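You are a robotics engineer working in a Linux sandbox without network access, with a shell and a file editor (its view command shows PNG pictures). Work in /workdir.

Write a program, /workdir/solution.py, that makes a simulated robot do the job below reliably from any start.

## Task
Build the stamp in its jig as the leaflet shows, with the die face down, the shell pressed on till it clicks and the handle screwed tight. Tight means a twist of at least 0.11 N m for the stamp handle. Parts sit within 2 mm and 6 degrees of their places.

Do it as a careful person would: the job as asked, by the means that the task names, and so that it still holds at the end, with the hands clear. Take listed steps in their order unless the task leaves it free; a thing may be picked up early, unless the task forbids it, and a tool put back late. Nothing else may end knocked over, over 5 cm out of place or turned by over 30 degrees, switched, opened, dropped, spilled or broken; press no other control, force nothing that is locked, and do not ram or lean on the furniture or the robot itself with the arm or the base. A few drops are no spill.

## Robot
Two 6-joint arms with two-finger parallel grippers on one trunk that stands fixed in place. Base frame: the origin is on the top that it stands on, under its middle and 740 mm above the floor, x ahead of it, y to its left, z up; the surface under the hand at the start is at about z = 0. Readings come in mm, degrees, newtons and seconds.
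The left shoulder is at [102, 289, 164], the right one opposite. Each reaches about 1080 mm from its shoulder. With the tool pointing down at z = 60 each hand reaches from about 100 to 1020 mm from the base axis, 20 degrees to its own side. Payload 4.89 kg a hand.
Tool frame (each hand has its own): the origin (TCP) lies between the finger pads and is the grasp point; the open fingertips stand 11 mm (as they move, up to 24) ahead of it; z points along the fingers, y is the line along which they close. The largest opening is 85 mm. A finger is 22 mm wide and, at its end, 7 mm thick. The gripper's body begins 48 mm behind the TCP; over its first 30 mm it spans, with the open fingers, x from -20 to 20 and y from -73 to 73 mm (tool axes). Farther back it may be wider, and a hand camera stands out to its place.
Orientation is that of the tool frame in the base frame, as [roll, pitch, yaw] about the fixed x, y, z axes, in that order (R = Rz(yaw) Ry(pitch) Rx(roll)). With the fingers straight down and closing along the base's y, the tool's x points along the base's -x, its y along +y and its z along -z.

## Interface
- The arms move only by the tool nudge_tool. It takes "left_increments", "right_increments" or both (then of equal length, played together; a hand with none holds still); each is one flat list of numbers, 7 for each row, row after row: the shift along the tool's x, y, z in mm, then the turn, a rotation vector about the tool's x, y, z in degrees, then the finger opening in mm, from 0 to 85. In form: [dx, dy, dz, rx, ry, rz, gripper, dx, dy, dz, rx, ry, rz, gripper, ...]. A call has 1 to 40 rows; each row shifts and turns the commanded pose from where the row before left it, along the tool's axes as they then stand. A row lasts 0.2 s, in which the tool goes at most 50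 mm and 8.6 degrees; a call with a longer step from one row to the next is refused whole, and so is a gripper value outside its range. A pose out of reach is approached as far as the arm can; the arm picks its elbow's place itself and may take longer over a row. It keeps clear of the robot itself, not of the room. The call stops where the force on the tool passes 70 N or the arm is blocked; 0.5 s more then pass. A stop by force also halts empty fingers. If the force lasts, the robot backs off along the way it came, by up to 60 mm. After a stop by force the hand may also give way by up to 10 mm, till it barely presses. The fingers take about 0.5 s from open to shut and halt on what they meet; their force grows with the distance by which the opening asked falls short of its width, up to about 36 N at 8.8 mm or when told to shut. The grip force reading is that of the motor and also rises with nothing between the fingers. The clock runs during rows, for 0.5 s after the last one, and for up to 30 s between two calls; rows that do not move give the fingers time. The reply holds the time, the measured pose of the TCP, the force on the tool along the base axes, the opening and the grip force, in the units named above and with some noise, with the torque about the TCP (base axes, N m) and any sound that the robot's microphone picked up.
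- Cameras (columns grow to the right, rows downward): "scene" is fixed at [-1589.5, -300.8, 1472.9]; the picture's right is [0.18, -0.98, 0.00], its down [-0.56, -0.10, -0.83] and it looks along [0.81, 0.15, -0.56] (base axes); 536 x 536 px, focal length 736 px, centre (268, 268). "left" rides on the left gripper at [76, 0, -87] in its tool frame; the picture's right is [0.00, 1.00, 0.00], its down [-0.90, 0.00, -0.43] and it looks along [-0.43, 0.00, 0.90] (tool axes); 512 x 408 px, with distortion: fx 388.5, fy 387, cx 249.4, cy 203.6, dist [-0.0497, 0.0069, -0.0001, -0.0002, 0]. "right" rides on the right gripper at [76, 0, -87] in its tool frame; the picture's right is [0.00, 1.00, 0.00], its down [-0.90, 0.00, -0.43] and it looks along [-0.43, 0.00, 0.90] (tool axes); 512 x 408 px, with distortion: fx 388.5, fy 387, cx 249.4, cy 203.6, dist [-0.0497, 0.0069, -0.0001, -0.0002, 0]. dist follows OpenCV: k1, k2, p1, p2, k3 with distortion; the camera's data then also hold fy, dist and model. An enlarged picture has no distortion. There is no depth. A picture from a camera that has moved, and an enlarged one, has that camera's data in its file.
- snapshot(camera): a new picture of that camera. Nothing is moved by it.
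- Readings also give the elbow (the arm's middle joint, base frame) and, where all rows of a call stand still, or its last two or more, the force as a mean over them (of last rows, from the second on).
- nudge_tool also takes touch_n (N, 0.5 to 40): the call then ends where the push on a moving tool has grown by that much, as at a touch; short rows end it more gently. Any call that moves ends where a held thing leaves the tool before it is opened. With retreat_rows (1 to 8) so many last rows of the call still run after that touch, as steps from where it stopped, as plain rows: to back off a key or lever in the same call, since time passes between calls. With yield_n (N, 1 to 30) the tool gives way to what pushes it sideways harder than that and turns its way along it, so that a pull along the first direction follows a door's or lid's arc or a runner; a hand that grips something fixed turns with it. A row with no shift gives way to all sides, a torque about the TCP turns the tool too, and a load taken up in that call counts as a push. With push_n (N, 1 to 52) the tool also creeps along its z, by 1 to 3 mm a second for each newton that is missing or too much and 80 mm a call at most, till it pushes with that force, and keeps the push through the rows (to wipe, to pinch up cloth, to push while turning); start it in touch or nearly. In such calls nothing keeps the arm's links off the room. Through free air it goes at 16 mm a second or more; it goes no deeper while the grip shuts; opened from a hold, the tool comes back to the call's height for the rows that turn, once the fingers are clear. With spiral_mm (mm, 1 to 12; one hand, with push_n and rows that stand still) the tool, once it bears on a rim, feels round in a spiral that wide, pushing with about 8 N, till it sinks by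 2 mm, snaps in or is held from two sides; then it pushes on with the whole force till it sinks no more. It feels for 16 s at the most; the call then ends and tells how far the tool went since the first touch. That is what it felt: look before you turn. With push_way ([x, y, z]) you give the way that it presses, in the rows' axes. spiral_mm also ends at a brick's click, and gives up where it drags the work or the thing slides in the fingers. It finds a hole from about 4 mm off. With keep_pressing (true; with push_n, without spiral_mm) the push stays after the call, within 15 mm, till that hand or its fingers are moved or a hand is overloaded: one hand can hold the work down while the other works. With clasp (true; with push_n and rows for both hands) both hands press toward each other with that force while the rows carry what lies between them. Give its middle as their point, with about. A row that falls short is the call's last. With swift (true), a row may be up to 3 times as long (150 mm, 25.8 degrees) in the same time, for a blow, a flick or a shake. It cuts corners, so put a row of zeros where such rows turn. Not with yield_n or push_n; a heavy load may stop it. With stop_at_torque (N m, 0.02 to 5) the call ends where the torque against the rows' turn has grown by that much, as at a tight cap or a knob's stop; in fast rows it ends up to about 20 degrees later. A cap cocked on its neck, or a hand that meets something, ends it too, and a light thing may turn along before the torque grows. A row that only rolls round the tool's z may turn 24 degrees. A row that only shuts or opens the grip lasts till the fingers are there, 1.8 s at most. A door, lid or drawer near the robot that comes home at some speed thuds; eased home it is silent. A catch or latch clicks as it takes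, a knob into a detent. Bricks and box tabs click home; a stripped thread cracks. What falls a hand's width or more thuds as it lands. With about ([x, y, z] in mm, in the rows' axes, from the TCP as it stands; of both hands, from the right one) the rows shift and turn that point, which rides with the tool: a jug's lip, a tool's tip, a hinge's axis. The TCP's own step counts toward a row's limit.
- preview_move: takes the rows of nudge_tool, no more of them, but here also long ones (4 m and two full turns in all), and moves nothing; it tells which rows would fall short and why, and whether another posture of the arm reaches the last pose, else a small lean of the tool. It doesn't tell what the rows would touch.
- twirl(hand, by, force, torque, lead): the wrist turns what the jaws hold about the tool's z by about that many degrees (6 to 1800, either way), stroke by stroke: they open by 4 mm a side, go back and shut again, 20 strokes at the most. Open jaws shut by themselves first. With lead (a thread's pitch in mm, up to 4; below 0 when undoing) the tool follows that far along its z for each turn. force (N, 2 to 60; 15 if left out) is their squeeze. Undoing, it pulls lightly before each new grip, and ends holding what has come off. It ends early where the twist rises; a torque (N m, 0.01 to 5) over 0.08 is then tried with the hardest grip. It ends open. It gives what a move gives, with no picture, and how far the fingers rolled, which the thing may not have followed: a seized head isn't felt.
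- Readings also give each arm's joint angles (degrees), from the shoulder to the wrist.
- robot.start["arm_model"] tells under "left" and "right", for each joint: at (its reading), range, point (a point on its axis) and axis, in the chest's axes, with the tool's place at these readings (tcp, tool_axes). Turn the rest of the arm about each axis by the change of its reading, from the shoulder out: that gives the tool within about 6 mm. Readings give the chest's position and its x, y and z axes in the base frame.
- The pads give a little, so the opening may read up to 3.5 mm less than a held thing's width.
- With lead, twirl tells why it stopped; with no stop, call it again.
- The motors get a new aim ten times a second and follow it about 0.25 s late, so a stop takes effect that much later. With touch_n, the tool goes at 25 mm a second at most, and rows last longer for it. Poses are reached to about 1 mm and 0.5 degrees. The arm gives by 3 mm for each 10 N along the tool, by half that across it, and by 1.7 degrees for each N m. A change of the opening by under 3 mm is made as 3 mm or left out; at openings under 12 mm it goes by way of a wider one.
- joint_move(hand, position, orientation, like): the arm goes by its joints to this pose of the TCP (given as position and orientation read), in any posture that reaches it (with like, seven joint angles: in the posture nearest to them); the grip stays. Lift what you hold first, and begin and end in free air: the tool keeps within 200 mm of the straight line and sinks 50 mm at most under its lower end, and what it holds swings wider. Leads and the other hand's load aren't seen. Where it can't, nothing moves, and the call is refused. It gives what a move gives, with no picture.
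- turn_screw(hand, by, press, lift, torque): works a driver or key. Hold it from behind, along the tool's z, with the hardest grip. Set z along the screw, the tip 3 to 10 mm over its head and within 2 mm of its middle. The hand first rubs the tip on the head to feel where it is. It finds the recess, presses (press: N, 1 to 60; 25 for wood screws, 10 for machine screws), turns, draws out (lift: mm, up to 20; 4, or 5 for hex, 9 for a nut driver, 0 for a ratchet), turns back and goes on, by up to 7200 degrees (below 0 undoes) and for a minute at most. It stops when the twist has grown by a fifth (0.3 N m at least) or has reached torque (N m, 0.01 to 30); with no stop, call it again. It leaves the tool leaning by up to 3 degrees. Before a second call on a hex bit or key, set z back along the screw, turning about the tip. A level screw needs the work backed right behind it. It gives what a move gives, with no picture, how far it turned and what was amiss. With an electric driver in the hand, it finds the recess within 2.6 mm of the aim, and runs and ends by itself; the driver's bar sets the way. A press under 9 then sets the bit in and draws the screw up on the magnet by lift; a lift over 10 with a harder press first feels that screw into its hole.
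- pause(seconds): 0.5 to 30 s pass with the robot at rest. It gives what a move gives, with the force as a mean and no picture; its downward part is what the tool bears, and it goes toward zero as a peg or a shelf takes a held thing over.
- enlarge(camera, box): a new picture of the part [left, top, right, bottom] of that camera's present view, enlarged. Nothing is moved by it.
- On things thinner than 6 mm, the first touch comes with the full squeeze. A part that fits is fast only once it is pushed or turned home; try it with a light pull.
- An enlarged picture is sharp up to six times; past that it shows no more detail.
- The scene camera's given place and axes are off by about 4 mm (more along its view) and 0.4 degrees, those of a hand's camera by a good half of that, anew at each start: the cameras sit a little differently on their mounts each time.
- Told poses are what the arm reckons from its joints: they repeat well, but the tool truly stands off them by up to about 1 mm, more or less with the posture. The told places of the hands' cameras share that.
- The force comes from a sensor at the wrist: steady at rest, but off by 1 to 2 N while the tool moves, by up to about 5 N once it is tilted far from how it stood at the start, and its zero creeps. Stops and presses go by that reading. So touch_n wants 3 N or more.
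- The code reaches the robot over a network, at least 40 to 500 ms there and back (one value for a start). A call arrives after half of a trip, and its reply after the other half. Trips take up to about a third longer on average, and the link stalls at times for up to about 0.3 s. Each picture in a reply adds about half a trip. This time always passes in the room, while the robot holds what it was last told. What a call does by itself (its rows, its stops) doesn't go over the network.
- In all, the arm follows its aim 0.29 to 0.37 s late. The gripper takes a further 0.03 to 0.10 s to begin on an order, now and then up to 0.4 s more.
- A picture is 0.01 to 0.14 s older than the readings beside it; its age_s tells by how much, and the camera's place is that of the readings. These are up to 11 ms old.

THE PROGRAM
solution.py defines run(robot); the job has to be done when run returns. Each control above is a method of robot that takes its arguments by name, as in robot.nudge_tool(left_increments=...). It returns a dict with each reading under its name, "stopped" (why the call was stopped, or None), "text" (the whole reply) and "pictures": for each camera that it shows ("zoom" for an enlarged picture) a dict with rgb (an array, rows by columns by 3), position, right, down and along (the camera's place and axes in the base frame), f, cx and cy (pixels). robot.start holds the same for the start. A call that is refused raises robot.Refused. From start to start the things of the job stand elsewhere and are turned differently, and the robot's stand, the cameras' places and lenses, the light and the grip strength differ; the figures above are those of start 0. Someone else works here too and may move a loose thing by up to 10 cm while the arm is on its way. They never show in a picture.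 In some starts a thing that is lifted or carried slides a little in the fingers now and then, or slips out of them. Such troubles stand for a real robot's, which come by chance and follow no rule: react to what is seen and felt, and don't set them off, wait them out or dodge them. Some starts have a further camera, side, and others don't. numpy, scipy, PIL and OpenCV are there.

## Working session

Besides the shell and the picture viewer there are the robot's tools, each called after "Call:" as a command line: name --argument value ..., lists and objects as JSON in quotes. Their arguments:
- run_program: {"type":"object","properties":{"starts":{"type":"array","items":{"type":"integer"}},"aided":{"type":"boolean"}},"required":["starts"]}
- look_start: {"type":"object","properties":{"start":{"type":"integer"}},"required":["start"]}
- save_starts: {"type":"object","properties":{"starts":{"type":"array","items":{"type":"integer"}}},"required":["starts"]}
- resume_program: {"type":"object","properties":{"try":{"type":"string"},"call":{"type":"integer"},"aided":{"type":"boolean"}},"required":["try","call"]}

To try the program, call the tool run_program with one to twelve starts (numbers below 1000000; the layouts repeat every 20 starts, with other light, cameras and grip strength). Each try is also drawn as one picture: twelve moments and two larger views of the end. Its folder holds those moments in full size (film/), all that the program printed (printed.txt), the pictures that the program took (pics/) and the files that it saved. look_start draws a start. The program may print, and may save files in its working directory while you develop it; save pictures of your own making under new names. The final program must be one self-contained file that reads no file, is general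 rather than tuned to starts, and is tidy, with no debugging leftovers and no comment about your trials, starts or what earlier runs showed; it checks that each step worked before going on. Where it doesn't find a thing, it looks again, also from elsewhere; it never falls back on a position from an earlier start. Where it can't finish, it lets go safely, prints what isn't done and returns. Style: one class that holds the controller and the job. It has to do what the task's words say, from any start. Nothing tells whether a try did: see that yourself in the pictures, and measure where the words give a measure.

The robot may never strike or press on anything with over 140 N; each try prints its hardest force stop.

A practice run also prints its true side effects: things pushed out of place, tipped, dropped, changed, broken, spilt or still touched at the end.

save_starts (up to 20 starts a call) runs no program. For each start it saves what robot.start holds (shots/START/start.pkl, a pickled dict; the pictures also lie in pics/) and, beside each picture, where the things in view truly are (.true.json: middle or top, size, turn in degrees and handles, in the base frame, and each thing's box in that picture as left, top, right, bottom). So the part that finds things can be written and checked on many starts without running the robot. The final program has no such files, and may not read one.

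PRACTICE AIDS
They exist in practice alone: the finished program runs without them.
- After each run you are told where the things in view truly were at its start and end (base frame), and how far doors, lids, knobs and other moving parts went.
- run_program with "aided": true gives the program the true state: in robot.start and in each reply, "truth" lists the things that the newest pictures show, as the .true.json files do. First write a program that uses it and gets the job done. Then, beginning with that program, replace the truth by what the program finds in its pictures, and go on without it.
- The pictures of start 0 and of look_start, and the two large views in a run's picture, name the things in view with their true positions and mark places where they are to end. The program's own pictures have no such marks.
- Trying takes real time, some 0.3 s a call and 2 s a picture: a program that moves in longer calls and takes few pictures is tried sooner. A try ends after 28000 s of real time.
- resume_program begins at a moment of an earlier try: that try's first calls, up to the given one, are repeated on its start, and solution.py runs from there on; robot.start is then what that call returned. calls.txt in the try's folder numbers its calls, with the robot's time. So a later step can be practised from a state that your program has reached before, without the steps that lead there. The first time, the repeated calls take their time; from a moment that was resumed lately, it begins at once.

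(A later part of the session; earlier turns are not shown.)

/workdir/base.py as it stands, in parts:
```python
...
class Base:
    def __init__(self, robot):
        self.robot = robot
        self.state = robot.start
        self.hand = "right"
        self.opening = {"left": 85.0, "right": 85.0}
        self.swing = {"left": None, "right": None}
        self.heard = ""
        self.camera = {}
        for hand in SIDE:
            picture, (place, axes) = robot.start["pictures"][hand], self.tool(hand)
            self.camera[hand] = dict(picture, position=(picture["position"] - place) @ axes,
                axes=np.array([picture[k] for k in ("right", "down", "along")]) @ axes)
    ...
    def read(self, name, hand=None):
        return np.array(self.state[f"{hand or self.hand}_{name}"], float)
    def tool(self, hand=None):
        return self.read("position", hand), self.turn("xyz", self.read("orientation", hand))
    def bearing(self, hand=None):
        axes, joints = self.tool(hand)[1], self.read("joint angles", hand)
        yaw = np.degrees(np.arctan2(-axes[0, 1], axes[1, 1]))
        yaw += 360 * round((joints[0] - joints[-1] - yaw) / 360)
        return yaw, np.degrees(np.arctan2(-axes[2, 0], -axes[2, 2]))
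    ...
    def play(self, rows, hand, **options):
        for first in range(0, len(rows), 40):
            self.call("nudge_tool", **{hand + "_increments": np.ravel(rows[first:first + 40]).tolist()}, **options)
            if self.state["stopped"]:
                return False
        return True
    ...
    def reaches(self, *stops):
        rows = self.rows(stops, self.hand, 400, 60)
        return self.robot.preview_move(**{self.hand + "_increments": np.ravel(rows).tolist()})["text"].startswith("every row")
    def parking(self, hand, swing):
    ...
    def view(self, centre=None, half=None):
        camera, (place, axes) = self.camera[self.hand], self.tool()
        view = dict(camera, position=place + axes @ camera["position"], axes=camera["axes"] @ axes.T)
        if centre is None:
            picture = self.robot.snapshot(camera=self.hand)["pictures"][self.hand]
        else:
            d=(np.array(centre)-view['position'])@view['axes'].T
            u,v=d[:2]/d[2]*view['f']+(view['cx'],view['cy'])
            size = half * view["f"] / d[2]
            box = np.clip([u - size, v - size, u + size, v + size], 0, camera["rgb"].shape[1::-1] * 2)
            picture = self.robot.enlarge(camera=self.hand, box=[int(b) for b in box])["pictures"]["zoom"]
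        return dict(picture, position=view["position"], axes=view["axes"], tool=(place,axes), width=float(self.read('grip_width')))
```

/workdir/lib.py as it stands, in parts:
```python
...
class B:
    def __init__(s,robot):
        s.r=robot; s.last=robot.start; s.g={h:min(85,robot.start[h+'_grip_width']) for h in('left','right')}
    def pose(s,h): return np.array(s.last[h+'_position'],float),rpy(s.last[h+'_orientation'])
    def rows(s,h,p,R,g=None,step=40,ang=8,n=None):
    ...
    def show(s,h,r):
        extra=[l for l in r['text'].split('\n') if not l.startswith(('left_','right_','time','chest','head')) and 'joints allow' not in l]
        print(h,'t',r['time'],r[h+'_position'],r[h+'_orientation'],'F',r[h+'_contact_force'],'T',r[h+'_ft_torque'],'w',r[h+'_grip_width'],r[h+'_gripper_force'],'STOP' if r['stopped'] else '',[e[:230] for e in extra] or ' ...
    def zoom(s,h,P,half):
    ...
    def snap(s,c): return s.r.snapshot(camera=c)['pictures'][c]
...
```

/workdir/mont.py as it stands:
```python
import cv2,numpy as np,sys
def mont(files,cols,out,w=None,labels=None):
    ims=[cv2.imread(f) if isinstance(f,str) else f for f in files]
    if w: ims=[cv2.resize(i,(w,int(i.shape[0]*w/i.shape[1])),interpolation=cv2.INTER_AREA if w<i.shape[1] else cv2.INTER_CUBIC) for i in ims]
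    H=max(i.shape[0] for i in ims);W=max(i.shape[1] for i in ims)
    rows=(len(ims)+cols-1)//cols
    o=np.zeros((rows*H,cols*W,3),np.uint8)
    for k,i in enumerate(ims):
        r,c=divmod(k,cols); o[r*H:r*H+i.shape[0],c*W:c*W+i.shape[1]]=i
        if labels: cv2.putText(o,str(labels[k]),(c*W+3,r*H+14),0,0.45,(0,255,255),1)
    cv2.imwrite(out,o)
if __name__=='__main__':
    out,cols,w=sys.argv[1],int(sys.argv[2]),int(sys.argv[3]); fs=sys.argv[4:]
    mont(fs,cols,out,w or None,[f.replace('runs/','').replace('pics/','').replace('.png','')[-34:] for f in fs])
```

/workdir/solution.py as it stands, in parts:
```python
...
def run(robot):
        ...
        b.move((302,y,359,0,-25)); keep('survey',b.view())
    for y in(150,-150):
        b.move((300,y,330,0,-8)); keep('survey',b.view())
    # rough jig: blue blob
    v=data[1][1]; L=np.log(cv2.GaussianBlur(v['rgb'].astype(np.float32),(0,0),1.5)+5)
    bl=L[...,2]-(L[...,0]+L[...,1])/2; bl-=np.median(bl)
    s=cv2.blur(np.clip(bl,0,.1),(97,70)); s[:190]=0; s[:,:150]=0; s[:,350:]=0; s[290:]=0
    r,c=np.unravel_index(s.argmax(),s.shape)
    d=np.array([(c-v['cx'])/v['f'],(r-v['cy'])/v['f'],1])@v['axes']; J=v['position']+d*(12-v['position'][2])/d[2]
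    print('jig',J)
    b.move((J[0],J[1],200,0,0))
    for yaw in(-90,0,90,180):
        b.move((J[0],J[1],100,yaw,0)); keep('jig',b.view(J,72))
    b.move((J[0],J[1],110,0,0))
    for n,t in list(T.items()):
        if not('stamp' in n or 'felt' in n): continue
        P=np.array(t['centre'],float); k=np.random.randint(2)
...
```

```bash
cd /workdir && cat > core.py <<'E'
"""Builds the stamp in its jig: frame, die, felt, shell and handle.

Lengths are in mm and angles in degrees. A stop of the tool is (x, y, z, yaw, pitch); at yaw 0 and
pitch 0 the fingers point down, close along y, and the hand's camera is on the robot's side.
"""
from itertools import product
from types import SimpleNamespace

import cv2
import numpy as np
from scipy.ndimage import gaussian_filter1d, median_filter
from scipy.spatial.transform import Rotation
from scipy.stats import qmc

X, Y, Z = np.eye(3)
SIDE = {"left": 1, "right": -1}
OTHER = {"left": "right", "right": "left"}
TRIES = 8
HUB = 110         # height of the tool between jobs
CARRY = 38        # height of a carried part's underside
COLLAR = 28       # top of the frame's collar in the jig
STUD = 46         # top of the shell's stud in the jig
SCREWED = 94      # top of the handle when it is screwed home
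PITCH = 1.25
TWIST = 0.18

# Footprint, height of the underside once in the jig, and the grips in order of preference:
# (tool's turn from the long side, width between the pads, fingertips above the underside).
PARTS = {
    "frame": SimpleNamespace(size=(58, 38), seat=12, grips=((0, 38, 2.5), (90, 54.2, 9.3))),
    "die": SimpleNamespace(size=(48, 28), seat=12, grips=((90, 48, 4.3), (0, 28, 4.3))),
    "felt": SimpleNamespace(size=(48, 28), seat=22, grips=((90, 48, 3.5), (0, 28, 3.5))),
    "shell": SimpleNamespace(size=(60, 40), seat=20.2, grips=((90, 60, 5), (0, 40, 5))),
    "lying handle": SimpleNamespace(size=(86, 30), grips=((0, 30, 7),)),
    "standing handle": SimpleNamespace(size=(30, 30), grips=((0, 30, 35),)),
    "jig": SimpleNamespace(size=(116, 84)),
}
SHAPES = {"handle": ("lying handle", "standing handle")}

# Views of the table as (x, y towards the other arm, z, pitch).
SURVEY = ((302, 0, 359, -25), (302, 190, 359, -25), (302, -190, 359, -25), (300, -120, 330, -5),
          (300, 120, 330, -5), (340, 300, 330, -10), (210, 0, 350, -30), (210, -130, 340, -35),
          (220, 150, 340, -35), (380, -300, 330, -10), (380, 60, 350, -25), (400, 330, 340, -35))


class StampBuilder:
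    def __init__(self, robot):
        self.robot = robot
        self.state = robot.start
        self.hand = "right"
        self.opening = dict.fromkeys(SIDE, 85.0)
        self.swing = dict.fromkeys(SIDE)
        self.cameras = {hand: self.mounting(hand) for hand in SIDE}
        self.models = self.make_models()
        self.spread = qmc.Sobol(4, seed=0).random(4096) * 2 - 1
        self.todo = ["frame", "die", "felt", "shell", "handle"]
        self.things = {}
        self.jigs = {}
        self.slack = np.zeros(3)
        self.held = None
        self.heard = ""

    # Geometry

    @staticmethod
    def turn(axis, degrees):
        return Rotation.from_euler(axis, degrees, degrees=True).as_matrix()

    @staticmethod
    def heading(axes):
        return np.degrees(np.arctan2(-axes[0, 1], axes[1, 1]))

    @staticmethod
    def fold(degrees, period=180):
        return (degrees + period / 2) % period - period / 2

    @staticmethod
    def tip(opening):
        """How far the fingertips stand ahead of the tool's origin."""
        return np.sqrt(57 ** 2 - (opening / 2 - 6) ** 2) - 33

    @staticmethod
    def block(x, y, z):
        return np.array(list(product(x, y, z)), float)

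    @staticmethod
    def mirrored(*pieces):
        return [np.array(piece) * (a, b, 1) for piece in pieces for a in (1, -1) for b in (1, -1)]

    def attitude(self, yaw, pitch=0):
        return self.turn("z", yaw) @ self.turn("y", 180 - pitch)

    def make_models(self):
        """Each thing as convex solids and drawn lines, standing on z = 0 with its long side along x."""
        def slab(length, width, *z):
            return self.block((-length / 2, length / 2), (-width / 2, width / 2), z)

        def ring(radius, z, count=20):
            angles = np.linspace(0, 2 * np.pi, count + 1)
            return np.c_[radius * np.cos(angles), radius * np.sin(angles), np.full(count + 1, z)]

        def model(cue, least, solids, lines=()):
            return SimpleNamespace(cue=cue, least=least, solids=solids, lines=lines)

        rings = [ring(*step) for step in ((11.8, 0), (11.9, 9), (9.2, 15), (9.3, 24), (14.5, 35),
                                          (15.5, 46), (14, 52), (11.2, 55))]
        handle = [np.r_[low, high] for low, high in zip(rings, rings[1:])]
        frame = self.mirrored(
            self.block((24.4, 29), (0, 19), (0, 7.3)), self.block((0, 29), (14.4, 19), (0, 7.3)),
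            self.block((22.15, 25), (0, 15), (0, 3)), self.block((0, 25), (12.15, 15), (0, 3)),
            self.block((24.4, 27.1), (0, 17.1), (7, 15.5)), self.block((11.1, 27.1), (14.4, 17.1), (7, 15.5)))
        jig = self.mirrored(
            [(0, 41.7, 11.7), (57.7, 41.7, 11.7), (57.7, 0, 11.7)],
            [(31.3, 0, 18), (31.3, 26.5, 18), (36.4, 26.5, 18), (36.4, 0, 18)],
            [(29.4, 21.4, 18), (13.2, 21.4, 18), (13.2, 26.5, 18), (29.4, 26.5, 18)],
            ring(3.6, 12.3, 10) + (49.2, 33.1, 0))
        return {
            "jig": model("light", 0.55, [], jig),
            "frame": model("black", 0.7, frame),
            "die": model("grey", 0.82, [slab(47.9, 27.9, 3.2, 9.7)]),
            "felt": model("red", 0.86, [slab(47.9, 27.8, 0.4, 8.7)]),
            "shell": model("red", 0.72, [np.r_[slab(60, 40, 0, 13.7), slab(57.8, 37.6, 17.5)]], [ring(12.1, 19)]),
            "standing handle": model("red", 0.78, handle),
            "lying handle": model("red", 0.76, [(s - 43 * Z) @ self.turn("y", 85).T + 15.3 * Z for s in handle]),
        }

    # Arms

    def read(self, name, hand=None):
        return np.array(self.state[f"{hand or self.hand}_{name}"], float)

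    def tool(self, hand=None):
        return self.read("position", hand), self.turn("xyz", self.read("orientation", hand))

    def here(self, hand=None):
        """The tool's present stop, its yaw counted as far as the wrist is wound."""
        (place, axes), joints = self.tool(hand), self.read("joint angles", hand)
        wound = joints[0] - joints[-1]
        return np.r_[place, wound + self.fold(self.heading(axes) - wound, 360),
                     np.degrees(np.arctan2(-axes[2, 0], -axes[2, 2]))]

    def call(self, control, **arguments):
        self.state = getattr(self.robot, control)(**arguments)
        self.heard += str(self.state.get("heard") or "")

    def route(self, stops, hand, step, arc):
        (place, axes), last, rows = self.tool(hand), self.here(hand), []
        for stop in np.array(stops, float):
            count = int(max(np.linalg.norm((stop - last)[:3]) / step, np.linalg.norm((stop - last)[3:]) / arc)) + 1
            for point in np.linspace(last, stop, count + 1)[1:]:
                aim = self.attitude(*point[3:])
                roll = Rotation.from_matrix(axes.T @ aim).as_rotvec(degrees=True)
                rows.append([*(point[:3] - place) @ axes, *roll])
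                place, axes = point[:3], aim
            last = stop
        return rows

    def increments(self, rows, hand):
        return {f"{hand}_increments": [float(v) for row in rows for v in (*row, self.opening[hand])]}

    def play(self, rows, hand=None, **options):
        """Runs the rows; false if they were stopped."""
        for first in range(0, len(rows), 40):
            self.call("nudge_tool", **self.increments(rows[first:first + 40], hand or self.hand), **options)
            if self.state["stopped"]:
                return False
        return True

    def move(self, *stops, hand=None, step=45):
        return self.play(self.route(stops, hand, step, 7.5) + [[0] * 6] * 2, hand)

    def reaches(self, *stops):
        rows = self.route(stops, self.hand, 300, 60)
        return self.robot.preview_move(**self.increments(rows, self.hand))["text"].startswith("every row")

    def shift(self, way, step=20, **options):
        count = int(np.linalg.norm(way) / step) + 1
        return self.play([[*way @ self.tool()[1] / count, 0, 0, 0]] * count + [[0] * 6] * 2, **options)

    def to_height(self, z, step=20, **options):
        return self.shift((z - self.here()[2]) * Z, step, **options)

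    def rise(self, z=HUB):
        return self.here()[2] > z - 2 or self.to_height(z)

    def settle(self, stop):
        """Brings the tool closely to a stop; the arm answers small corrections only after a detour."""
        going = self.move(stop)
        for _ in range(8):
            miss = np.array(stop) - self.here()
            if not going or (np.linalg.norm(miss[:2]) < 0.4 and abs(miss[3]) < 0.5):
                break
            aim = self.here() + miss * (0.6 if np.abs(miss).max() < 1 else 1)
            going = self.move(aim + (2, 2, 2, 1, 0), aim)
        return going

    def grip(self, opening):
        self.opening[self.hand] = float(np.clip(opening, 0, 85))
        self.play([[0] * 6] * 4)

    def swing_to(self, hand, swing):
        """Folds an arm up over its shoulder, turned outwards by swing; None brings it back to work."""
        def folded(angle):
            x, y, _ = self.turn("z", angle) @ (220 - max(0, angle - 90), -127, 0) + (60, 420, 0)
            return x, SIDE[hand] * y, 670, SIDE[hand] * angle, 0

        start, gate = self.swing[hand], (400, SIDE[hand] * 420, 600, 0, 0)
        if start == swing:
            return
        stops = [folded(angle) for angle in np.linspace(start or 0, swing or 0, 6)]
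        if start is None:
            stops = [(*self.here(hand)[:2], 400, 0, 0), gate] + stops
        if swing is None:
            stops += [gate, (320, 0, 350, 0, 0)]
        if not self.move(*stops, hand=hand):
            raise RuntimeError(f"the {hand} arm was stopped on its way")
        self.swing[hand] = swing

    def use(self, hand, swing=90):
        self.swing_to(OTHER[hand], swing)
        self.swing_to(hand, None)
        self.hand = hand
        if hand not in self.jigs:
            self.calibrate()

    # Pictures

    def mounting(self, hand):
        picture, (place, axes) = self.robot.start["pictures"][hand], self.tool(hand)
        return dict(picture, position=(np.array(picture["position"]) - place) @ axes,
                    axes=np.array([picture[key] for key in ("right", "down", "along")]) @ axes)

    def view(self, centre=None, half=50):
        """A picture from the working hand: whole, or enlarged to half this size round a point."""
        camera, (place, axes) = self.cameras[self.hand], self.tool()
        pose = dict(position=place + axes @ camera["position"], axes=camera["axes"] @ axes.T,
                    tool=(place, axes), opening=self.read("grip_width"))
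        if centre is None:
            return dict(self.robot.snapshot(camera=self.hand)["pictures"][self.hand], **pose)
        middle = self.project(dict(camera, **pose), centre)
        size = half * camera["f"] / np.linalg.norm(centre - pose["position"])
        box = np.clip(np.r_[middle - size, middle + size], 0, camera["rgb"].shape[1::-1] * 2)
        return dict(self.robot.enlarge(camera=self.hand, box=box.astype(int).tolist())["pictures"]["zoom"], **pose)

    @staticmethod
    def project(view, points):
        local = (points - view["position"]) @ view["axes"].T
        flat = local[..., :2] / np.maximum(local[..., 2:], 10)
        k1, k2 = view.get("dist", (0, 0))[:2]
        square = np.minimum((flat ** 2).sum(-1, keepdims=True), 2)
        flat = flat * (1 + k1 * square + k2 * square ** 2)
        return flat * (view["f"], view.get("fy", view["f"])) + (view["cx"], view["cy"])

    @staticmethod
    def sample(image, pixels):
        return cv2.remap(image, np.float32(pixels), None, cv2.INTER_LINEAR, borderMode=cv2.BORDER_REPLICATE)

    @staticmethod
    def cue(view, name):
        """An image in which things of one colour stand out by more than 1, whatever the light."""
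        weights = {"red": (3.3, -1.65, -1.65), "black": (-1.1, -1.1, -1.1), "grey": (-7.5, -7.5, 11.25),
                   "blue": (-12.5, -12.5, 25), "light": (4, 4, 4)}[name]
        return np.log(np.float32(view["rgb"]) + 10) @ np.float32(weights)

    def cover(self, view, solids):
        mask = np.zeros(view["rgb"].shape[:2], np.float32)
        for solid in solids:
            cv2.fillConvexPoly(mask, cv2.convexHull(np.int32(self.project(view, solid) * 16)), 1, shift=4)
        return mask

    def hidden(self, view, screens=()):
        """Where the picture's border, the fingers or further solids are in the way."""
        (place, axes), y, z = view["tool"], view["opening"] / 2, self.tip(view["opening"])
        finger = (self.block((-12, 12), (y - 1, y + 9), (z + 1, z - 38)),
                  np.r_[self.block((-14, 14), (y + 2, y + 13), [z - 14]), self.block((-20, 20), (y, y + 36), (z - 42, z - 55))])
        mask = self.cover(view, [s * (1, side, 1) @ axes.T + place for s in finger for side in (1, -1)] + list(screens))
        mask[[0, -1]] = mask[:, [0, -1]] = 1
        return mask

    def outline(self, view, shape, place, axes):
        """Points on a model's silhouette and lines: in space, in the picture, their normals, which is which."""
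        model = self.models[shape]
        solids = [solid @ axes.T + place for solid in model.solids]
        hulls = [s[cv2.convexHull(np.float32(self.project(view, s)), returnPoints=False)[:, 0]] for s in solids]
        lines = [np.r_[hull, hull[:1]] for hull in hulls] + [line @ axes.T + place for line in model.lines]
        starts, ways = np.vstack([line[:-1] for line in lines]), np.vstack([np.diff(line, axis=0) for line in lines])
        lengths = np.linalg.norm(ways, axis=1)
        ends = np.cumsum(lengths)
        marks = np.arange(0.5, ends[-1], 2)
        index = np.searchsorted(ends, marks)
        points = starts[index] + ways[index] * (1 - (ends[index] - marks) / lengths[index])[:, None]
        pixels = self.project(view, points)
        along = self.project(view, points + 0.01 * ways[index]) - pixels
        normals = along[:, ::-1] * (1, -1) / (np.linalg.norm(along, axis=1, keepdims=True) + 1e-9)
        rim = index < sum(map(len, hulls))
        outer = ~rim | (self.sample(self.cover(view, solids), [pixels + 2 * normals])[0] < 0.5)
        return points[outer], pixels[outer], normals[outer], rim[outer]

    def fit(self, view, shape, place, axes, shifts, turns=(), screens=()):
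        """Lays a model on the picture's edges, within the given shifts and turns of a guess."""
        image, hidden = self.cue(view, self.models[shape].cue), self.hidden(view, screens)
        freedom = np.array([np.r_[s, 0, 0, 0] for s in shifts] + [np.r_[0, 0, 0, np.radians(t)] for t in turns])
        scale = view["f"] / np.linalg.norm(place - view["position"])
        for size, blur in ((1, 1), (0.35, 0.6), (0.12, 0.4), (0.05, 0.3)):
            marks = self.outline(view, shape, place, axes)
            seen = self.sample(hidden, [marks[1]])[0] == 0
            if seen.sum() < 12:
                return SimpleNamespace(shape=shape, place=place, axes=axes, score=0, seen=0)
            points, pixels, normals, rim = (mark[seen] for mark in marks)
            moves = freedom[:, None, :3] + np.cross(freedom[:, None, 3:], points - place)
            slopes = ((self.project(view, points + 0.01 * moves) - pixels) * normals).sum(-1) / 0.01
            trials = size * self.spread[:16 * 4 ** len(freedom), :len(freedom)]
            offsets = np.rint(2 * trials @ slopes).astype(int)
            span, sigma = np.abs(offsets).max() + int(6 * scale) + 4, 2 * max(blur * scale, 0.8)
            profiles = self.sample(image, pixels[:, None] + np.arange(-span, span + 1)[:, None] / 2 * normals[:, None])
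            edges = -2.5 * sigma * gaussian_filter1d(profiles, sigma, order=1)
            edges = np.where(rim[:, None], np.maximum(edges, 0), np.abs(edges))
            edges /= np.maximum(edges.max(1, keepdims=True), 1)
            scores = edges[np.arange(len(edges)), offsets + span].mean(1)
            twist = np.average(trials, 0, np.exp((scores - scores.max()) / 0.005)) @ freedom
            place, axes = place + twist[:3], Rotation.from_rotvec(twist[3:]).as_matrix() @ axes
        return SimpleNamespace(shape=shape, place=place, axes=axes, score=scores.max(), seen=seen.mean())

    def spot(self, view, shape):
        """The places on the table where a picture shows a model."""
        model = self.models[shape]
        solids = model.solids or [np.vstack(model.lines)]
        image = self.cue(view, "blue" if shape == "jig" else model.cue)
        ground = median_filter(cv2.resize(image, None, fx=1 / 12, fy=1 / 12, interpolation=cv2.INTER_AREA), 15)
        image = cv2.GaussianBlur(image - cv2.resize(ground, image.shape[::-1]), (0, 0), 1)
        image = np.clip(image, 0, 3 if shape == "frame" else 2) * (1 - self.hidden(view))
        cells = np.moveaxis(np.mgrid[-30:630:3, -480:480:3, 0:1][..., 0], 0, -1).astype(float)
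        plan = self.sample(image, self.project(view, cells + np.vstack(solids)[:, 2].max() / 2 * Z))
        above = dict(position=3000 * Z, axes=np.array([Y, X, -Z]), f=1000, cx=27, cy=27, rgb=np.zeros((55, 55)))
        yaws = range(0, {"lying handle": 360, "standing handle": 1}.get(shape, 180), 10)
        matches = []
        for yaw in yaws:
            inside = self.cover(above, [solid @ self.turn("z", yaw).T for solid in solids])
            around = cv2.dilate(inside, np.ones((7, 7))) - inside
            matches.append(cv2.filter2D(plan, -1, inside / inside.sum() - around / around.sum()))
        best, found = np.max(matches, 0), []
        for _ in range(4):
            cell = np.unravel_index(best.argmax(), best.shape)
            if best[cell] < 0.8:
                break
            yaw = yaws[np.argmax([match[cell] for match in matches])]
            found.append(self.fit(view, shape, cells[cell], self.turn("z", yaw), (7 * X, 7 * Y), [12 * Z]))
            best[np.linalg.norm(cells - cells[cell], axis=-1) < 40] = 0
        return [thing for thing in found if thing.score > model.least and thing.seen > 0.7]

    def search(self, names):
        """Looks from one place after another till two views agree on each thing, which a print can't fake."""
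        sightings = []
        self.rise()
        self.grip(85)
        for x, y, z, pitch in SURVEY:
            missing = [name for name in names if name not in self.things]
            stop = (x, -SIDE[self.hand] * y, z, 0, pitch)
            if not missing or not self.reaches(stop):
                continue
            self.move(stop)
            view, earlier = self.view(), list(sightings)
            for name in missing:
                found = [thing for shape in SHAPES.get(name, [name]) for thing in self.spot(view, shape)]
                sightings += found
                for thing in sorted(found, key=lambda thing: thing.score):
                    if any(old.shape == thing.shape and np.linalg.norm(old.place - thing.place) < 7 for old in earlier):
                        self.things[name] = thing
        self.move((320, 0, 300, 0, 0))

    def find(self, name):
        if name not in self.things:
            self.search(self.todo)
        if name not in self.things:
            self.use(OTHER[self.hand])
            self.search(self.todo)
        if name not in self.things:
            raise RuntimeError(f"the {name} is nowhere to be seen")
        return self.things[name]

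    def calibrate(self):
        """Sees the jig from four sides, which gives its place and the error of the camera's mount."""
        for _ in range(3):
            if "jig" not in self.things:
                self.search(["jig"])
            if "jig" not in self.things:
                continue
            place, axes, error = self.things["jig"].place.copy(), self.things["jig"].axes, np.zeros(3)
            self.grip(85)
            views = []
            for yaw in (90, 0, -90, -180):
                self.move((*place[:2], 100, SIDE[self.hand] * yaw, 0))
                views.append(self.view(place, 72))
            system = np.vstack([np.c_[X, Y, -view["tool"][1]] for view in views])
            for shifts in ((10 * X, 10 * Y), (4 * X, 4 * Y, 6 * Z), (2 * X, 2 * Y)):
                fits = [self.fit(dict(view, position=view["position"] + view["tool"][1] @ error),
                                 "jig", place, axes, shifts, [2 * Z]) for view in views]
                measured = np.concatenate([fit.place for fit in fits])
                solution = np.linalg.lstsq(system, measured, rcond=None)[0]
                place[:2], error = solution[:2], error + solution[2:]
                axes = Rotation.from_matrix([fit.axes for fit in fits]).mean().as_matrix()
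            if np.abs(system @ solution - measured).max() < 1 and np.mean([fit.score for fit in fits]) > 0.5:
                self.cameras[self.hand]["position"] += error
                self.jigs[self.hand] = np.r_[place[:2], self.heading(axes)]
                self.things["jig"] = SimpleNamespace(shape="jig", place=place, axes=axes)
                return
            del self.things["jig"]
        raise RuntimeError("the jig could not be made out")

    # Handling

    def site(self, z, turn=0):
        """The stop over the stamp's middle, with the tool turned so far from its long side."""
        x, y, yaw = self.jigs[self.hand] + self.slack
        return np.array([x, y, z, self.fold(yaw + turn), 0])

    def go_home(self):
        self.rise()
        self.move(self.site(HUB, 90))

    def forget(self):
        self.things = {"jig": self.things["jig"]}

    def room(self, thing, yaw, opening):
        """The gap that the open fingers keep from the other things."""
        fingers = self.block(np.linspace(-11, 11, 5), np.outer((1, -1), opening / 2 + np.array([0, 4, 8])).ravel(), [0])
        fingers = fingers @ self.turn("z", yaw).T + thing.place
        gaps = [np.abs((fingers - other.place) @ other.axes)[:, :2] - np.array(PARTS[other.shape].size) / 2
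                for other in self.things.values() if other is not thing]
        return np.vstack(gaps).max(1).min()

    def choose_grip(self, thing):
        """The roomiest grip that an arm reaches; changes arms where the present one can't."""
        grips = []
        for rank, (turn, width, tips) in enumerate(PARTS[thing.shape].grips):
            first = 0 if thing.shape == "standing handle" else self.fold(self.heading(thing.axes) + turn)
            for yaw, spare in product((first, first - 180, first + 180), (16, 8)):
                room = min(self.room(thing, yaw, width + spare), 5)
                grips.append(SimpleNamespace(yaw=yaw, turn=turn, width=width, opening=width + spare, tips=tips,
                                             cost=rank + abs(yaw) / 120 - spare / 4 - 3 * room))
        grips.sort(key=lambda grip: grip.cost)
        far = "right" if thing.place[1] > 0 else "left"
        postures = [(self.hand, self.swing[OTHER[self.hand]]), (OTHER[self.hand], 90), (far, -30), (far, 120)]
        for hand, swing in postures:
            self.rise()
            self.use(hand, swing)
            self.go_home()
            for grip in grips:
                low = grip.tips + self.tip(grip.width)
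                if self.reaches(*((*thing.place[:2], z, grip.yaw, 0) for z in (HUB, low))):
                    return grip
        raise RuntimeError(f"the {thing.shape} is out of reach")

    def look_at(self, thing, yaw):
        """Measures a thing from just above it; None if it is no longer there."""
        top = np.vstack(self.models[thing.shape].solids)[:, 2].max()
        self.opening[self.hand] = 85
        self.move((*thing.place[:2], HUB, yaw, 0), (*thing.place[:2], 80 + top / 2, yaw, 0))
        view = self.view(thing.place + top / 2 * Z, 55)
        thing = self.fit(view, thing.shape, thing.place, thing.axes, (10 * X, 10 * Y), [15 * Z])
        return thing if thing.score > 0.7 else None

    def holding(self):
        return self.opening[self.hand] + 3 < self.read("grip_width") < self.held.width + 2

    def seize(self, thing, width):
        """Shuts the fingers on a thing and notes where it then sits in them."""
        self.grip(width - 10)
        place, axes = self.tool()
        twist = self.fold(self.heading(axes) - self.heading(thing.axes), 90)
        self.held = SimpleNamespace(shape=thing.shape, width=width, origin=self.here(),
                                    place=(thing.place - place) @ axes * (1, 0, 1),
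                                    axes=axes.T @ self.turn("z", twist) @ thing.axes)
        if not self.holding():
            self.release()
        return self.held is not None

    def release(self):
        self.grip(self.held.width + 18)
        self.held = None

    def pick(self, name):
        """Takes a thing from the table, from above."""
        grip = self.choose_grip(self.find(name))
        thing = self.look_at(self.things[name], grip.yaw)
        if thing is None:
            return None
        if thing.shape != "standing handle":
            grip.yaw += self.fold(self.heading(thing.axes) + grip.turn - grip.yaw)
        low = grip.tips + self.tip(grip.width)
        self.opening[self.hand] = grip.opening
        self.move((*thing.place[:2], low + 30, grip.yaw, 0))
        if self.to_height(low, 4, touch_n=6) and self.seize(thing, grip.width):
            return grip
        return None

    def carry(self, underside, *stops):
        """Lifts the held thing and takes it along the stops; false if it was lost."""
        going = self.to_height(self.held.origin[2] + underside, 10) and self.move(*stops, step=25)
        if not (going and self.holding()):
            self.let_go()
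        return self.held is not None

    def steady(self):
        """Whether the held thing still sits in the fingers as it was taken."""
        place, axes = self.tool()
        expected = place + axes @ self.held.place
        seen = self.fit(self.view(place + 15 * axes[:, 2], 45), self.held.shape, expected,
                        axes @ self.held.axes, [6 * axes[:, 0]])
        return self.holding() and seen.score > 0.5 and np.linalg.norm(seen.place - expected) < 1

    def set_down(self, stop):
        """Lowers the held thing at a stop till the table bears it, and lets go."""
        if self.move(np.r_[stop[:2], self.here()[2], stop[3:]], stop + (0, 0, 15, 0, 0), step=25):
            self.to_height(stop[2] - 5, 2, touch_n=4)
        self.release()

    def let_go(self):
        """Puts a thing that is still held back where it was taken from."""
        if self.held and self.holding():
            self.rise(self.held.origin[2] + STUD + 6)
            self.set_down(self.held.origin)
        elif self.held:
            self.release()

    def probe(self, expected, opening):
        """Feels with both fingertips for the height of what lies in the jig."""
        self.opening[self.hand] = opening
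        ahead = self.tip(opening)
        self.move(self.site(ahead + max(expected + 8, STUD), 90))
        self.to_height(ahead + expected - 4, 2, touch_n=5)
        return self.here()[2] - ahead

    # The job

    def insert(self, name, grip):
        """Lowers a picked part into the jig and lets it go."""
        rest = self.held.origin[2]
        stop = self.site(rest + CARRY, grip.turn)
        if abs(stop[3]) > 80:
            stop[3] = grip.yaw + self.fold(stop[3] - grip.yaw) if abs(grip.yaw) < 170 else stop[3]
        stop[:2] -= (self.attitude(stop[3]) @ self.held.place)[:2]
        if not self.carry(CARRY, stop):
            return
        goal = rest + PARTS[name].seat
        if name in ("die", "felt"):
            goal = COLLAR + 0.7 + self.tip(self.read("grip_width"))
        if self.settle(stop) and self.steady():
            self.to_height(goal - 2 * (name in ("frame", "shell")), 2, touch_n=5)
            if self.holding() and self.here()[2] < goal + 1.5:
                self.release()
        self.let_go()

    def seated(self, name):
        """Checks by sight and by touch that a part lies in its place."""
        self.opening[self.hand] = 85
        self.rise(95)
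        self.move(self.site(100, 90))
        x, y, yaw = self.jigs[self.hand]
        place, axes = np.array([x, y, PARTS[name].seat]), self.turn("z", yaw)
        if name != "die":
            walls = self.mirrored(self.block((29.4, 36.4), (0, 26.5), (12, 18)), self.block((13, 30), (19.4, 26.5), (12, 18)))
            seen = self.fit(self.view(place + 8 * Z), name, place, axes, (5 * X, 5 * Y), [8 * Z],
                            [wall @ axes.T + (x, y, 0) for wall in walls])
            slack = np.r_[seen.place[:2] - (x, y), self.fold(self.heading(seen.axes) - yaw)]
            if seen.score < 0.5 or np.linalg.norm(slack[:2]) > 2 or abs(slack[2]) > 3:
                return False
            if name != "felt":
                self.slack = slack
        top, opening = {"frame": (COLLAR, 46), "die": (22, 24), "felt": (31, 24), "shell": (37.5, 30)}[name]
        return abs(self.probe(top, opening) - top) < 1.5

    def install(self, name):
        for _ in range(TRIES):
            grip = self.pick(name)
            if grip:
                self.insert(name, grip)
                if self.seated(name):
                    del self.things[name]
                    return
            self.forget()
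        raise RuntimeError(f"the {name} would not go into its place")

    def click(self):
        """With the fingertips on the shell, presses harder step by step till it is heard to snap."""
        idle = self.read("contact_force")[2]
        while "snap" not in self.heard:
            if self.read("contact_force")[2] - idle > 45 or self.here()[2] < self.tip(30) + 33:
                raise RuntimeError("the shell did not click")
            self.shift(-2 * Z, 1)
        self.rise(75)
        if not self.seated("shell"):
            raise RuntimeError("the shell does not sit level")

    def free_spot(self, z, pitch=0):
        """A stop on the robot's side of the jig where the handle can be turned over."""
        return np.array([min(200, self.site(0)[0] - 100), -80 * SIDE[self.hand], z, 90 * SIDE[self.hand], pitch])

    def slanted_grip(self, handle):
        """The stop for taking the lying handle from over its knob end, if the hand has room there."""
        way, jig = handle.axes[:, 0], self.things["jig"].place
        camera = handle.place + 110 * way
        if camera[0] > max(handle.place[0] - 20, jig[0] + 40):
            return None
        if min(np.linalg.norm(handle.place + reach * way - jig) for reach in (0, 40, 80, 120)) < 95:
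            return None
        first = self.fold(self.heading(handle.axes) + 180, 360)
        for yaw in (first, first - 360 * np.sign(first)):
            stop = np.r_[handle.place + 15.3 * Z - 16 * self.attitude(yaw, 25)[:, 2], yaw, 25]
            if self.reaches(np.r_[stop[:2], HUB, stop[3:]], stop):
                return stop
        return None

    def lay_out_handle(self):
        """Lays the handle on the free spot, its knob pointing across the table."""
        grip = self.pick("handle")
        if not grip:
            return self.forget()
        stop = self.free_spot(self.held.origin[2])
        if (self.attitude(stop[3]) @ self.held.axes)[1, 0] * stop[1] < 0:
            stop[3] *= -1
        held = self.held
        if not self.carry(STUD + 6, stop + (0, 0, STUD + 6, 0, 0)):
            return self.forget()
        self.set_down(stop)
        self.things["handle"] = SimpleNamespace(shape=held.shape, place=stop[:3] * (1, 1, 0),
                                                axes=self.turn("z", -stop[3] if stop[3] * stop[1] < 0 else stop[3]))

    def stand_handle(self, yaw):
        """Takes the lying handle at a slant and tips it upright on the free spot."""
        handle = self.look_at(self.things["handle"], self.fold(yaw))
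        stop = self.slanted_grip(handle) if handle else None
        if stop is None:
            return self.forget()
        approach = 45 * self.attitude(*stop[3:])[:, 2]
        self.opening[self.hand] = 50
        self.move(np.r_[stop[:2] - approach[:2], HUB, stop[3:]], stop - np.r_[approach, 0, 0])
        if not (self.shift(stop[:3] - self.here()[:3], 4, touch_n=6) and self.seize(handle, 30)):
            return self.forget()
        spot = self.free_spot(51.5, -60)
        if not self.carry(STUD + 10, np.r_[spot[:2], 88, spot[3], 25], spot + (0, 0, 30, 0, 0)):
            return self.forget()
        self.set_down(spot)
        place, axes = self.tool()
        self.grip(60)
        self.shift(-45 * axes[:, 2])
        self.move(np.r_[self.here()[:2], HUB + 15, spot[3], -45], np.r_[spot[:2], HUB + 15, 0, 0])
        self.things["handle"] = SimpleNamespace(shape="standing handle", axes=np.eye(3),
                                                place=(place + 16 * axes[:, 2]) * (1, 1, 0))

    def set_on_stud(self):
        """Sets the standing handle on the stud, and keeps hold of it."""
        grip = self.pick("handle")
        if not grip:
            return False
        rest = self.held.origin[2]
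        stop = self.site(rest + STUD + 6, 90)
        stop[:2] -= (self.attitude(stop[3]) @ self.held.place)[:2]
        if self.carry(STUD + 6, stop) and self.settle(stop) and self.steady():
            self.to_height(rest + STUD - 6, 2, touch_n=4)
            if self.holding() and self.here()[2] < rest + STUD - 1:
                return True
        self.let_go()
        return False

    def screw(self):
        self.shift(-2 * Z, 1)
        for _ in range(3):
            self.call("twirl", hand=self.hand, by=1800, force=15, torque=TWIST, lead=PITCH)
            if self.state["stopped"]:
                break
        tight = "rose to the torque" in str(self.state["stopped"])
        self.release()
        self.rise(SCREWED + 40)
        if not tight or abs(self.probe(SCREWED, 4) - SCREWED) > 1.5:
            raise RuntimeError("the handle did not screw down tight")

    def mount_handle(self):
        for _ in range(2 * TRIES):
            handle = self.find("handle")
            if handle.shape == "standing handle":
                if self.set_on_stud():
                    return self.screw()
                self.forget()
                continue
            self.go_home()
            stop = self.slanted_grip(handle)
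            if stop is None:
                self.lay_out_handle()
            else:
                self.stand_handle(stop[3])
        raise RuntimeError("the handle would not go onto the stud")

    def build(self):
        try:
            for hand in SIDE:
                self.move((*self.here(hand)[:2], 400, 0, 0), hand=hand)
            self.use("right")
            for name in list(self.todo):
                if name == "handle":
                    self.mount_handle()
                else:
                    self.install(name)
                if name == "shell":
                    self.click()
                self.todo.remove(name)
            print("The stamp is built.")
        except (RuntimeError, self.robot.Refused) as trouble:
            print(f"Not done: {', '.join(self.todo)} ({trouble}).")
            self.let_go()
        self.rise(200)


def run(robot):
    StampBuilder(robot).build()
E
cat > dev.py <<'E'


# ---------------- development wrapper ----------------
def _dev():
    import time, functools, pickle
    S = StampBuilder; log = open('log.txt', 'w', buffering=1); depth = [0]; truth = {}; count = [0]
    def short(v):
        if isinstance(v, SimpleNamespace):
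            d = dict(vars(v))
            if 'axes' in d: d['yaw'] = S.heading(d.pop('axes'))
            return '<' + ' '.join(f'{k}={short(x)}' for k, x in d.items()) + '>'
        if isinstance(v, dict): return 'view' if 'rgb' in v else str(v)
        if isinstance(v, (list, tuple, np.ndarray)): return '[' + ','.join(short(x) for x in v) + ']'
        if isinstance(v, (float, np.floating)): return f'{v:.2f}'.rstrip('0').rstrip('.')
        return str(v)
    def say(*a): print('  ' * depth[0] + ' '.join(map(str, a)), file=log)
    def tr(name):
        for k, t in truth.items():
            if name.split()[-1] in k and ('stamp' in k or 'felt' in k): return f"true {t['centre']} y{t['yaw']} t{t['tilt']}"
        return ''
    def wrap(name):
        f = getattr(S, name)
        @functools.wraps(f)
        def g(self, *a, **k):
            say(f'{name}({",".join(short(x) for x in a)}) t={self.state["time"]} #{count[0]}'); depth[0] += 1
            try: r = f(self, *a, **k)
            finally: depth[0] -= 1
            say(f'<{name} -> {short(r)} @{short(self.here())} w={self.read("grip_width")}')
            return r
        setattr(S, name, g)
    for n in globals().get('WRAP', 'install pick insert seated probe click search calibrate swing_to steady let_go set_down lay_out_handle stand_handle set_on_stud screw settle look_at choose_grip seize rescue clear_away turn_over twist_held').split():
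        if hasattr(S, n): wrap(n)
    fit0 = S.fit
    def fit(self, view, shape, *a, **k):
        r = fit0(self, view, shape, *a, **k)
        if 'dist' not in view and shape != 'jig' or 'dist' in view and r.score > self.models[shape].least:
            say('fit', short(r), 'from', short(a[0]), tr(shape), f'#{count[0]}')
        if 'dist' not in view and shape != 'jig':
            im = view['rgb'][..., ::-1].copy(); hid = self.hidden(view, a[4] if len(a) > 4 else k.get('screens', ()))
            for u in self.outline(view, shape, r.place, r.axes)[1]:
                ok = self.sample(hid, [[u]])[0, 0] == 0
                cv2.circle(im, tuple(int(c) for c in u * 16), 16, (0, 255, 0) if ok else (255, 0, 255), -1, cv2.LINE_AA, 4)
            cv2.putText(im, f'{count[0]} {shape} {r.score:.2f}', (3, im.shape[0] - 6), 0, .6, (0, 255, 255), 2)
            cv2.imwrite(f'fit{count[0]:03d}.jpg', im)
            pickle.dump((view, shape, a, k, dict(truth)), open(f'fit{count[0]:03d}.pkl', 'wb'))
        return r
    S.fit = fit
    class Link:
        def __init__(s, robot): s.r = robot; s.start = robot.start; s.Refused = robot.Refused
        def __getattr__(s, k):
            f = getattr(s.r, k)
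            def g(**a):
                r = f(**a); count[0] += 1
                for t in r.get('truth', []): truth[t['name']] = t
                h = 'left' if 'left_increments' in a or a.get('hand') == 'left' else 'right'
                if k != 'preview_move' and (r.get('stopped') or r.get('heard') or 'reach' in r['text'] or k == 'twirl'):
                    say('!', k, f'#{count[0]}', str(r.get('stopped'))[:110], r.get('heard') or '', r.get(h + '_position'), 'F', r.get(h + '_contact_force'), 'w', r.get(h + '_grip_width'), r.get('fingers rolled', ''), 'SHORT ' + r['text'][r['text'].find('reach') - 80:][:200].replace('\n', ' ') if 'reach' in r['text'] else '')
                return r
            return g
    def run(robot):
        t0 = time.process_time(); b = S(Link(robot))
        try: b.build()
        finally: say('cpu', time.process_time() - t0, b.jigs)
    return run
run = _dev()
E
cat core.py dev.py > solution.py; python -c "import solution"; rm -f log.txt
```

```text
(no output)
```

Call:
run_program --starts '[0]' --aided true

```text
start 0: the program ran to its end; ended at 174 s after 126 calls; force stops 0; side effects: none; picture: runs/016_start0/film.png
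truly, at the start (base frame, mm): stamp frame middle [397.0, 38.0, 8.0], turned -32.0 degrees; stamp die middle [400.0, 161.0, 5.0], turned -108.0 degrees; ink felt middle [212.0, 164.0, 5.0], turned -149.0 degrees; stamp shell middle [213.0, -141.0, 14.0], turned -159.0 degrees; stamp handle middle [164.0, 83.0, 14.0], turned 84.0 degrees; leaflet middle [571.0, 75.0, 133.0], turned -87.0 degrees; pack of photo paper middle [612.0, 607.0, 39.0], turned -93.0 degrees; pack of photo paper middle [610.0, 610.0, 13.0], turned -86.0 degrees
truly, at the end (base frame, mm): stamp frame middle [347.0, 48.0, 15.0], turned -95.0 degrees; stamp die middle [400.0, 161.0, 5.0], turned -108.0 degrees; ink felt middle [212.0, 164.0, 5.0], turned -149.0 degrees; stamp shell middle [213.0, -141.0, 14.0], turned -159.0 degrees; stamp handle middle [164.0, 83.0, 14.0], turned 84.0 degrees
Not done: frame, die, felt, shell, handle (the jig could not be made out).
```

```bash
cd /workdir && cut -c1-220 runs/016_start0/log.txt | head -120; python mont.py pics/m1.png 4 480 runs/016_start0/fit*.jpg $(ls runs/016_start0/pics/*right.png | sed -n '5,10p')
```

```text
swing_to(left,90) t=3.5 #2
<swing_to -> None @[557.9,-56.3,400.2,0,-0.1] w=85.1
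swing_to(right,None) t=10.1 #3
<swing_to -> None @[557.9,-56.3,400.2,0,-0.1] w=85.1
calibrate() t=10.1 #3
  search([jig]) t=10.1 #3
    fit <shape=jig place=[285.6,45.94,0] score=0.74 seen=1 yaw=90> from [285,45,0]  #7
    fit <shape=jig place=[286.34,46.14,0] score=0.73 seen=1 yaw=90.05> from [285,45,0]  #10
  <search -> None @[320.1,-0.4,300.5,0.1,-0.3] w=85.1
<calibrate -> None @[286.4,46.7,100.3,180.1,-0] w=85.1
install(frame) t=37.3 #20
  pick(frame) t=37.3 #20
    search([frame,die,felt,shell,handle]) t=37.3 #20
      fit <shape=frame place=[395.43,35.21,0] score=0.82 seen=1 yaw=147.82> from [396,36,0] true [397.0, 38.0, 8.0] y-32.0 t0 #25
      fit <shape=felt place=[210.58,161.62,0] score=0.96 seen=1 yaw=31.44> from [210,162,0] true [212.0, 164.0, 5.0] y-149.0 t0 #25
      fit <shape=shell place=[211.6,-145.11,0] score=0.88 seen=1 yaw=21.54> from [213,-144,0] true [213.0, -141.0, 14.0] y-159.0 t0 #25
      fit <shape=lying handle place=[147.95,76.34,0] score=0.9 seen=1 yaw=-164.24> from [147,78,0] true [164.0, 83.0, 14.0] y84.0 t85 #25
      fit <shape=frame place=[396.41,34.7,0] score=0.88 seen=0.56 yaw=148.14> from [396,39,0] true [397.0, 38.0, 8.0] y-32.0 t0 #28
      fit <shape=die place=[399.43,158.12,0] score=0.94 seen=1 yaw=71.92> from [402,159,0] true [400.0, 161.0, 5.0] y-108.0 t0 #28
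      fit <shape=felt place=[211.97,161.49,0] score=0.97 seen=1 yaw=31.51> from [213,162,0] true [212.0, 164.0, 5.0] y-149.0 t0 #28
      fit <shape=lying handle place=[148.32,75.96,0] score=0.9 seen=1 yaw=-164.64> from [147,75,0] true [164.0, 83.0, 14.0] y84.0 t85 #28
      fit <shape=shell place=[211.23,-143.62,0] score=0.94 seen=1 yaw=20.73> from [210,-144,0] true [213.0, -141.0, 14.0] y-159.0 t0 #31
      fit <shape=frame place=[395.45,34.88,0] score=0.88 seen=1 yaw=147.85> from [396,33,0] true [397.0, 38.0, 8.0] y-32.0 t0 #34
      fit <shape=die place=[398.1,156.79,0] score=0.96 seen=0.96 yaw=72.12> from [399,156,0] true [400.0, 161.0, 5.0] y-108.0 t0 #34
    <search -> None @[319.8,-0.5,300.1,0,0.1] w=85.1
    choose_grip(<shape=frame place=[395.45,34.88,0] score=0.88 seen=1 yaw=147.85>) t=67.7 #35
      swing_to(left,90) t=67.7 #35
      <swing_to -> None @[319.8,-0.5,300.1,0,0.1] w=85.1
      swing_to(right,None) t=67.7 #35
      <swing_to -> None @[319.8,-0.5,300.1,0,0.1] w=85.1
    <choose_grip -> <yaw=-32.15 turn=0 width=38 opening=54 tips=2.5 cost=-18.73> @[291,49.5,110.2,0,0.1] w=85.1
    look_at(<shape=frame place=[395.45,34.88,0] score=0.88 seen=1 yaw=147.85>,-32.15) t=69.8 #37
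      fit <shape=frame place=[396.79,37.04,0] score=0.85 seen=1 yaw=147.69> from [395.45,34.88,0] true [397.0, 38.0, 8.0] y-32.0 t0 #39
    <look_at -> <shape=frame place=[396.79,37.04,0] score=0.85 seen=1 yaw=147.69> @[395.7,35.5,87,-32,-0.1] w=85.1
    seize(<shape=frame place=[396.79,37.04,0] score=0.85 seen=1 yaw=147.69>,38) t=76.7 #41
    <seize -> True @[396.3,36.8,24.5,-32.4,0.2] w=38.1
  <pick -> <yaw=-32.31 turn=0 width=38 opening=54 tips=2.5 cost=-18.73> @[396.3,36.8,24.5,-32.4,0.2] w=38.1
  insert(frame,<yaw=-32.31 turn=0 width=38 opening=54 tips=2.5 cost=-18.73>) t=78.5 #42
    ! nudge_tool #44 stopped in row 9 (right hand): the held thing left the tool; the commanded pose is now the measured one  [290.8, 49.2, 62.7] F [1.6, 0.7, 0.2] w 28.0  
    let_go() t=82.9 #44
    <let_go -> None @[290.9,49.2,62.7,-90.2,-0.3] w=56.0
  <insert -> None @[290.9,49.2,62.7,-90.2,-0.3] w=56.0
  seated(frame) t=84.7 #45
    fit <shape=frame place=[287.92,48.76,12] score=0.02 seen=0.48 yaw=89.02> from [290.78,49.09,12] true [347.0, 48.0, 15.0] y-95.0 t20 #48
  <seated -> False @[290.6,48.9,100.4,0.1,0.2] w=85.1
  pick(frame) t=90.0 #48
    search([frame,die,felt,shell,handle]) t=90.0 #48
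      fit <shape=felt place=[211.07,161.87,0] score=0.96 seen=1 yaw=31.59> from [210,162,0] true [212.0, 164.0, 5.0] y-149.0 t0 #53
      fit <shape=shell place=[212.4,-144.89,0] score=0.86 seen=1 yaw=21.7> from [213,-144,0] true [213.0, -141.0, 14.0] y-159.0 t0 #53
      fit <shape=lying handle place=[148.43,76.4,0] score=0.89 seen=1 yaw=-164.26> from [147,78,0] true [164.0, 83.0, 14.0] y84.0 t85 #53
      fit <shape=die place=[399.03,158.8,0] score=0.92 seen=1 yaw=72.37> from [399,159,0] true [400.0, 161.0, 5.0] y-108.0 t0 #56
      fit <shape=felt place=[211.55,162.14,0] score=0.98 seen=1 yaw=31.76> from [210,162,0] true [212.0, 164.0, 5.0] y-149.0 t0 #56
      fit <shape=lying handle place=[148.21,76.47,0] score=0.9 seen=1 yaw=-164.34> from [147,75,0] true [164.0, 83.0, 14.0] y84.0 t85 #56
      fit <shape=shell place=[210.62,-143.14,0] score=0.94 seen=1 yaw=21.05> from [210,-144,0] true [213.0, -141.0, 14.0] y-159.0 t0 #59
      fit <shape=die place=[397.89,157.38,0] score=0.97 seen=0.98 yaw=72.41> from [399,159,0] true [400.0, 161.0, 5.0] y-108.0 t0 #62
    <search -> None @[320,-1,299.7,0,-0.4] w=85.1
    swing_to(right,90) t=140.4 #85
    <swing_to -> None @[184,-637.8,670.9,-90.2,-0.1] w=85.1
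    swing_to(left,None) t=148.3 #86
      ! nudge_tool #87 None  [185.3, 639.4, 669.7] F [0.5, 0.2, -0.6] w 85.1  SHORT 0.0, 44.6, 31.9, 89.4, 175.0] left_elbow: [72.1, 326.1, 578.8] left hand out of reach, approached as far as the arm can: row 25 (row 25:
      ! nudge_tool #88 None  [185.3, 639.5, 669.7] F [0.3, 0.5, -0.4] w 85.1  SHORT 0.0, 44.6, 31.9, 89.4, 175.4] left_elbow: [72.0, 327.1, 579.1] left hand out of reach, approached as far as the arm can: row 1 (row 1: j
    <swing_to -> None @[184,-637.8,670.9,-90.2,-0.1] w=85.1
    calibrate() t=156.2 #89
      ! nudge_tool #91 None  [184.2, 637.1, 668.1] F [-0.3, 0.8, -0.2] w 85.1  SHORT 0.0, 45.3, 32.0, 89.4, 175.5] left_elbow: [73.0, 322.2, 578.1] left hand out of reach, approached as far as the arm can: row 1 (row 1: 
      ! nudge_tool #93 None  [183.6, 633.9, 664.0] F [-0.5, 0.2, 0.6] w 85.1  SHORT 0.0, 47.0, 32.7, 89.4, 175.3] left_elbow: [72.9, 314.9, 576.1] left hand out of reach, approached as far as the arm can: row 1 (row 1: j
      ! nudge_tool #95 None  [185.5, 610.4, 642.6] F [-0.4, 0.3, 0.0] w 85.1  SHORT 0.0, 54.9, 35.3, 89.4, 175.4] left_elbow: [75.9, 277.4, 563.9] left hand out of reach, approached as far as the arm can: row 1 (row 1: j
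      ! nudge_tool #97 None  [216.0, 439.1, 475.8] F [-0.2, 0.6, -0.5] w 85.1  SHORT .0, 94.7, 48.0, 89.8, 175.8] left_elbow: [-59.7, 133.0, 454.1] left hand out of reach, approached as far as the arm can: row 6 (row 6: 
      search([jig]) t=163.2 #98
        ! nudge_tool #112 None  [215.3, 438.0, 474.8] F [-0.1, 0.7, -0.3] w 85.1  SHORT .0, 94.9, 47.9, 89.7, 175.6] left_elbow: [-59.0, 131.0, 452.8] left hand out of reach, approached as far as the arm can: row 1 (row 
      <search -> None @[215.3,438,474.8,-118,-0.2] w=85.1
      search([jig]) t=169.2 #112
        ! nudge_tool #126 None  [214.3, 436.4, 473.8] F [0.0, 0.3, -0.3] w 85.1  SHORT .0, 95.0, 47.2, 89.2, 174.2] left_elbow: [-50.0, 124.1, 448.8] left hand out of reach, approached as far as the arm can: row 1 (row 1
      <search -> None @[214.3,436.4,473.8,-117.4,-0.1] w=85.1
let_go() t=173.4 #126
<let_go -> None @[214.3,436.4,473.8,-117.4,-0.1] w=85.1
cpu 28.920309097 {'right': array([290.77815529,  49.09262617,  89.99443526])}
```

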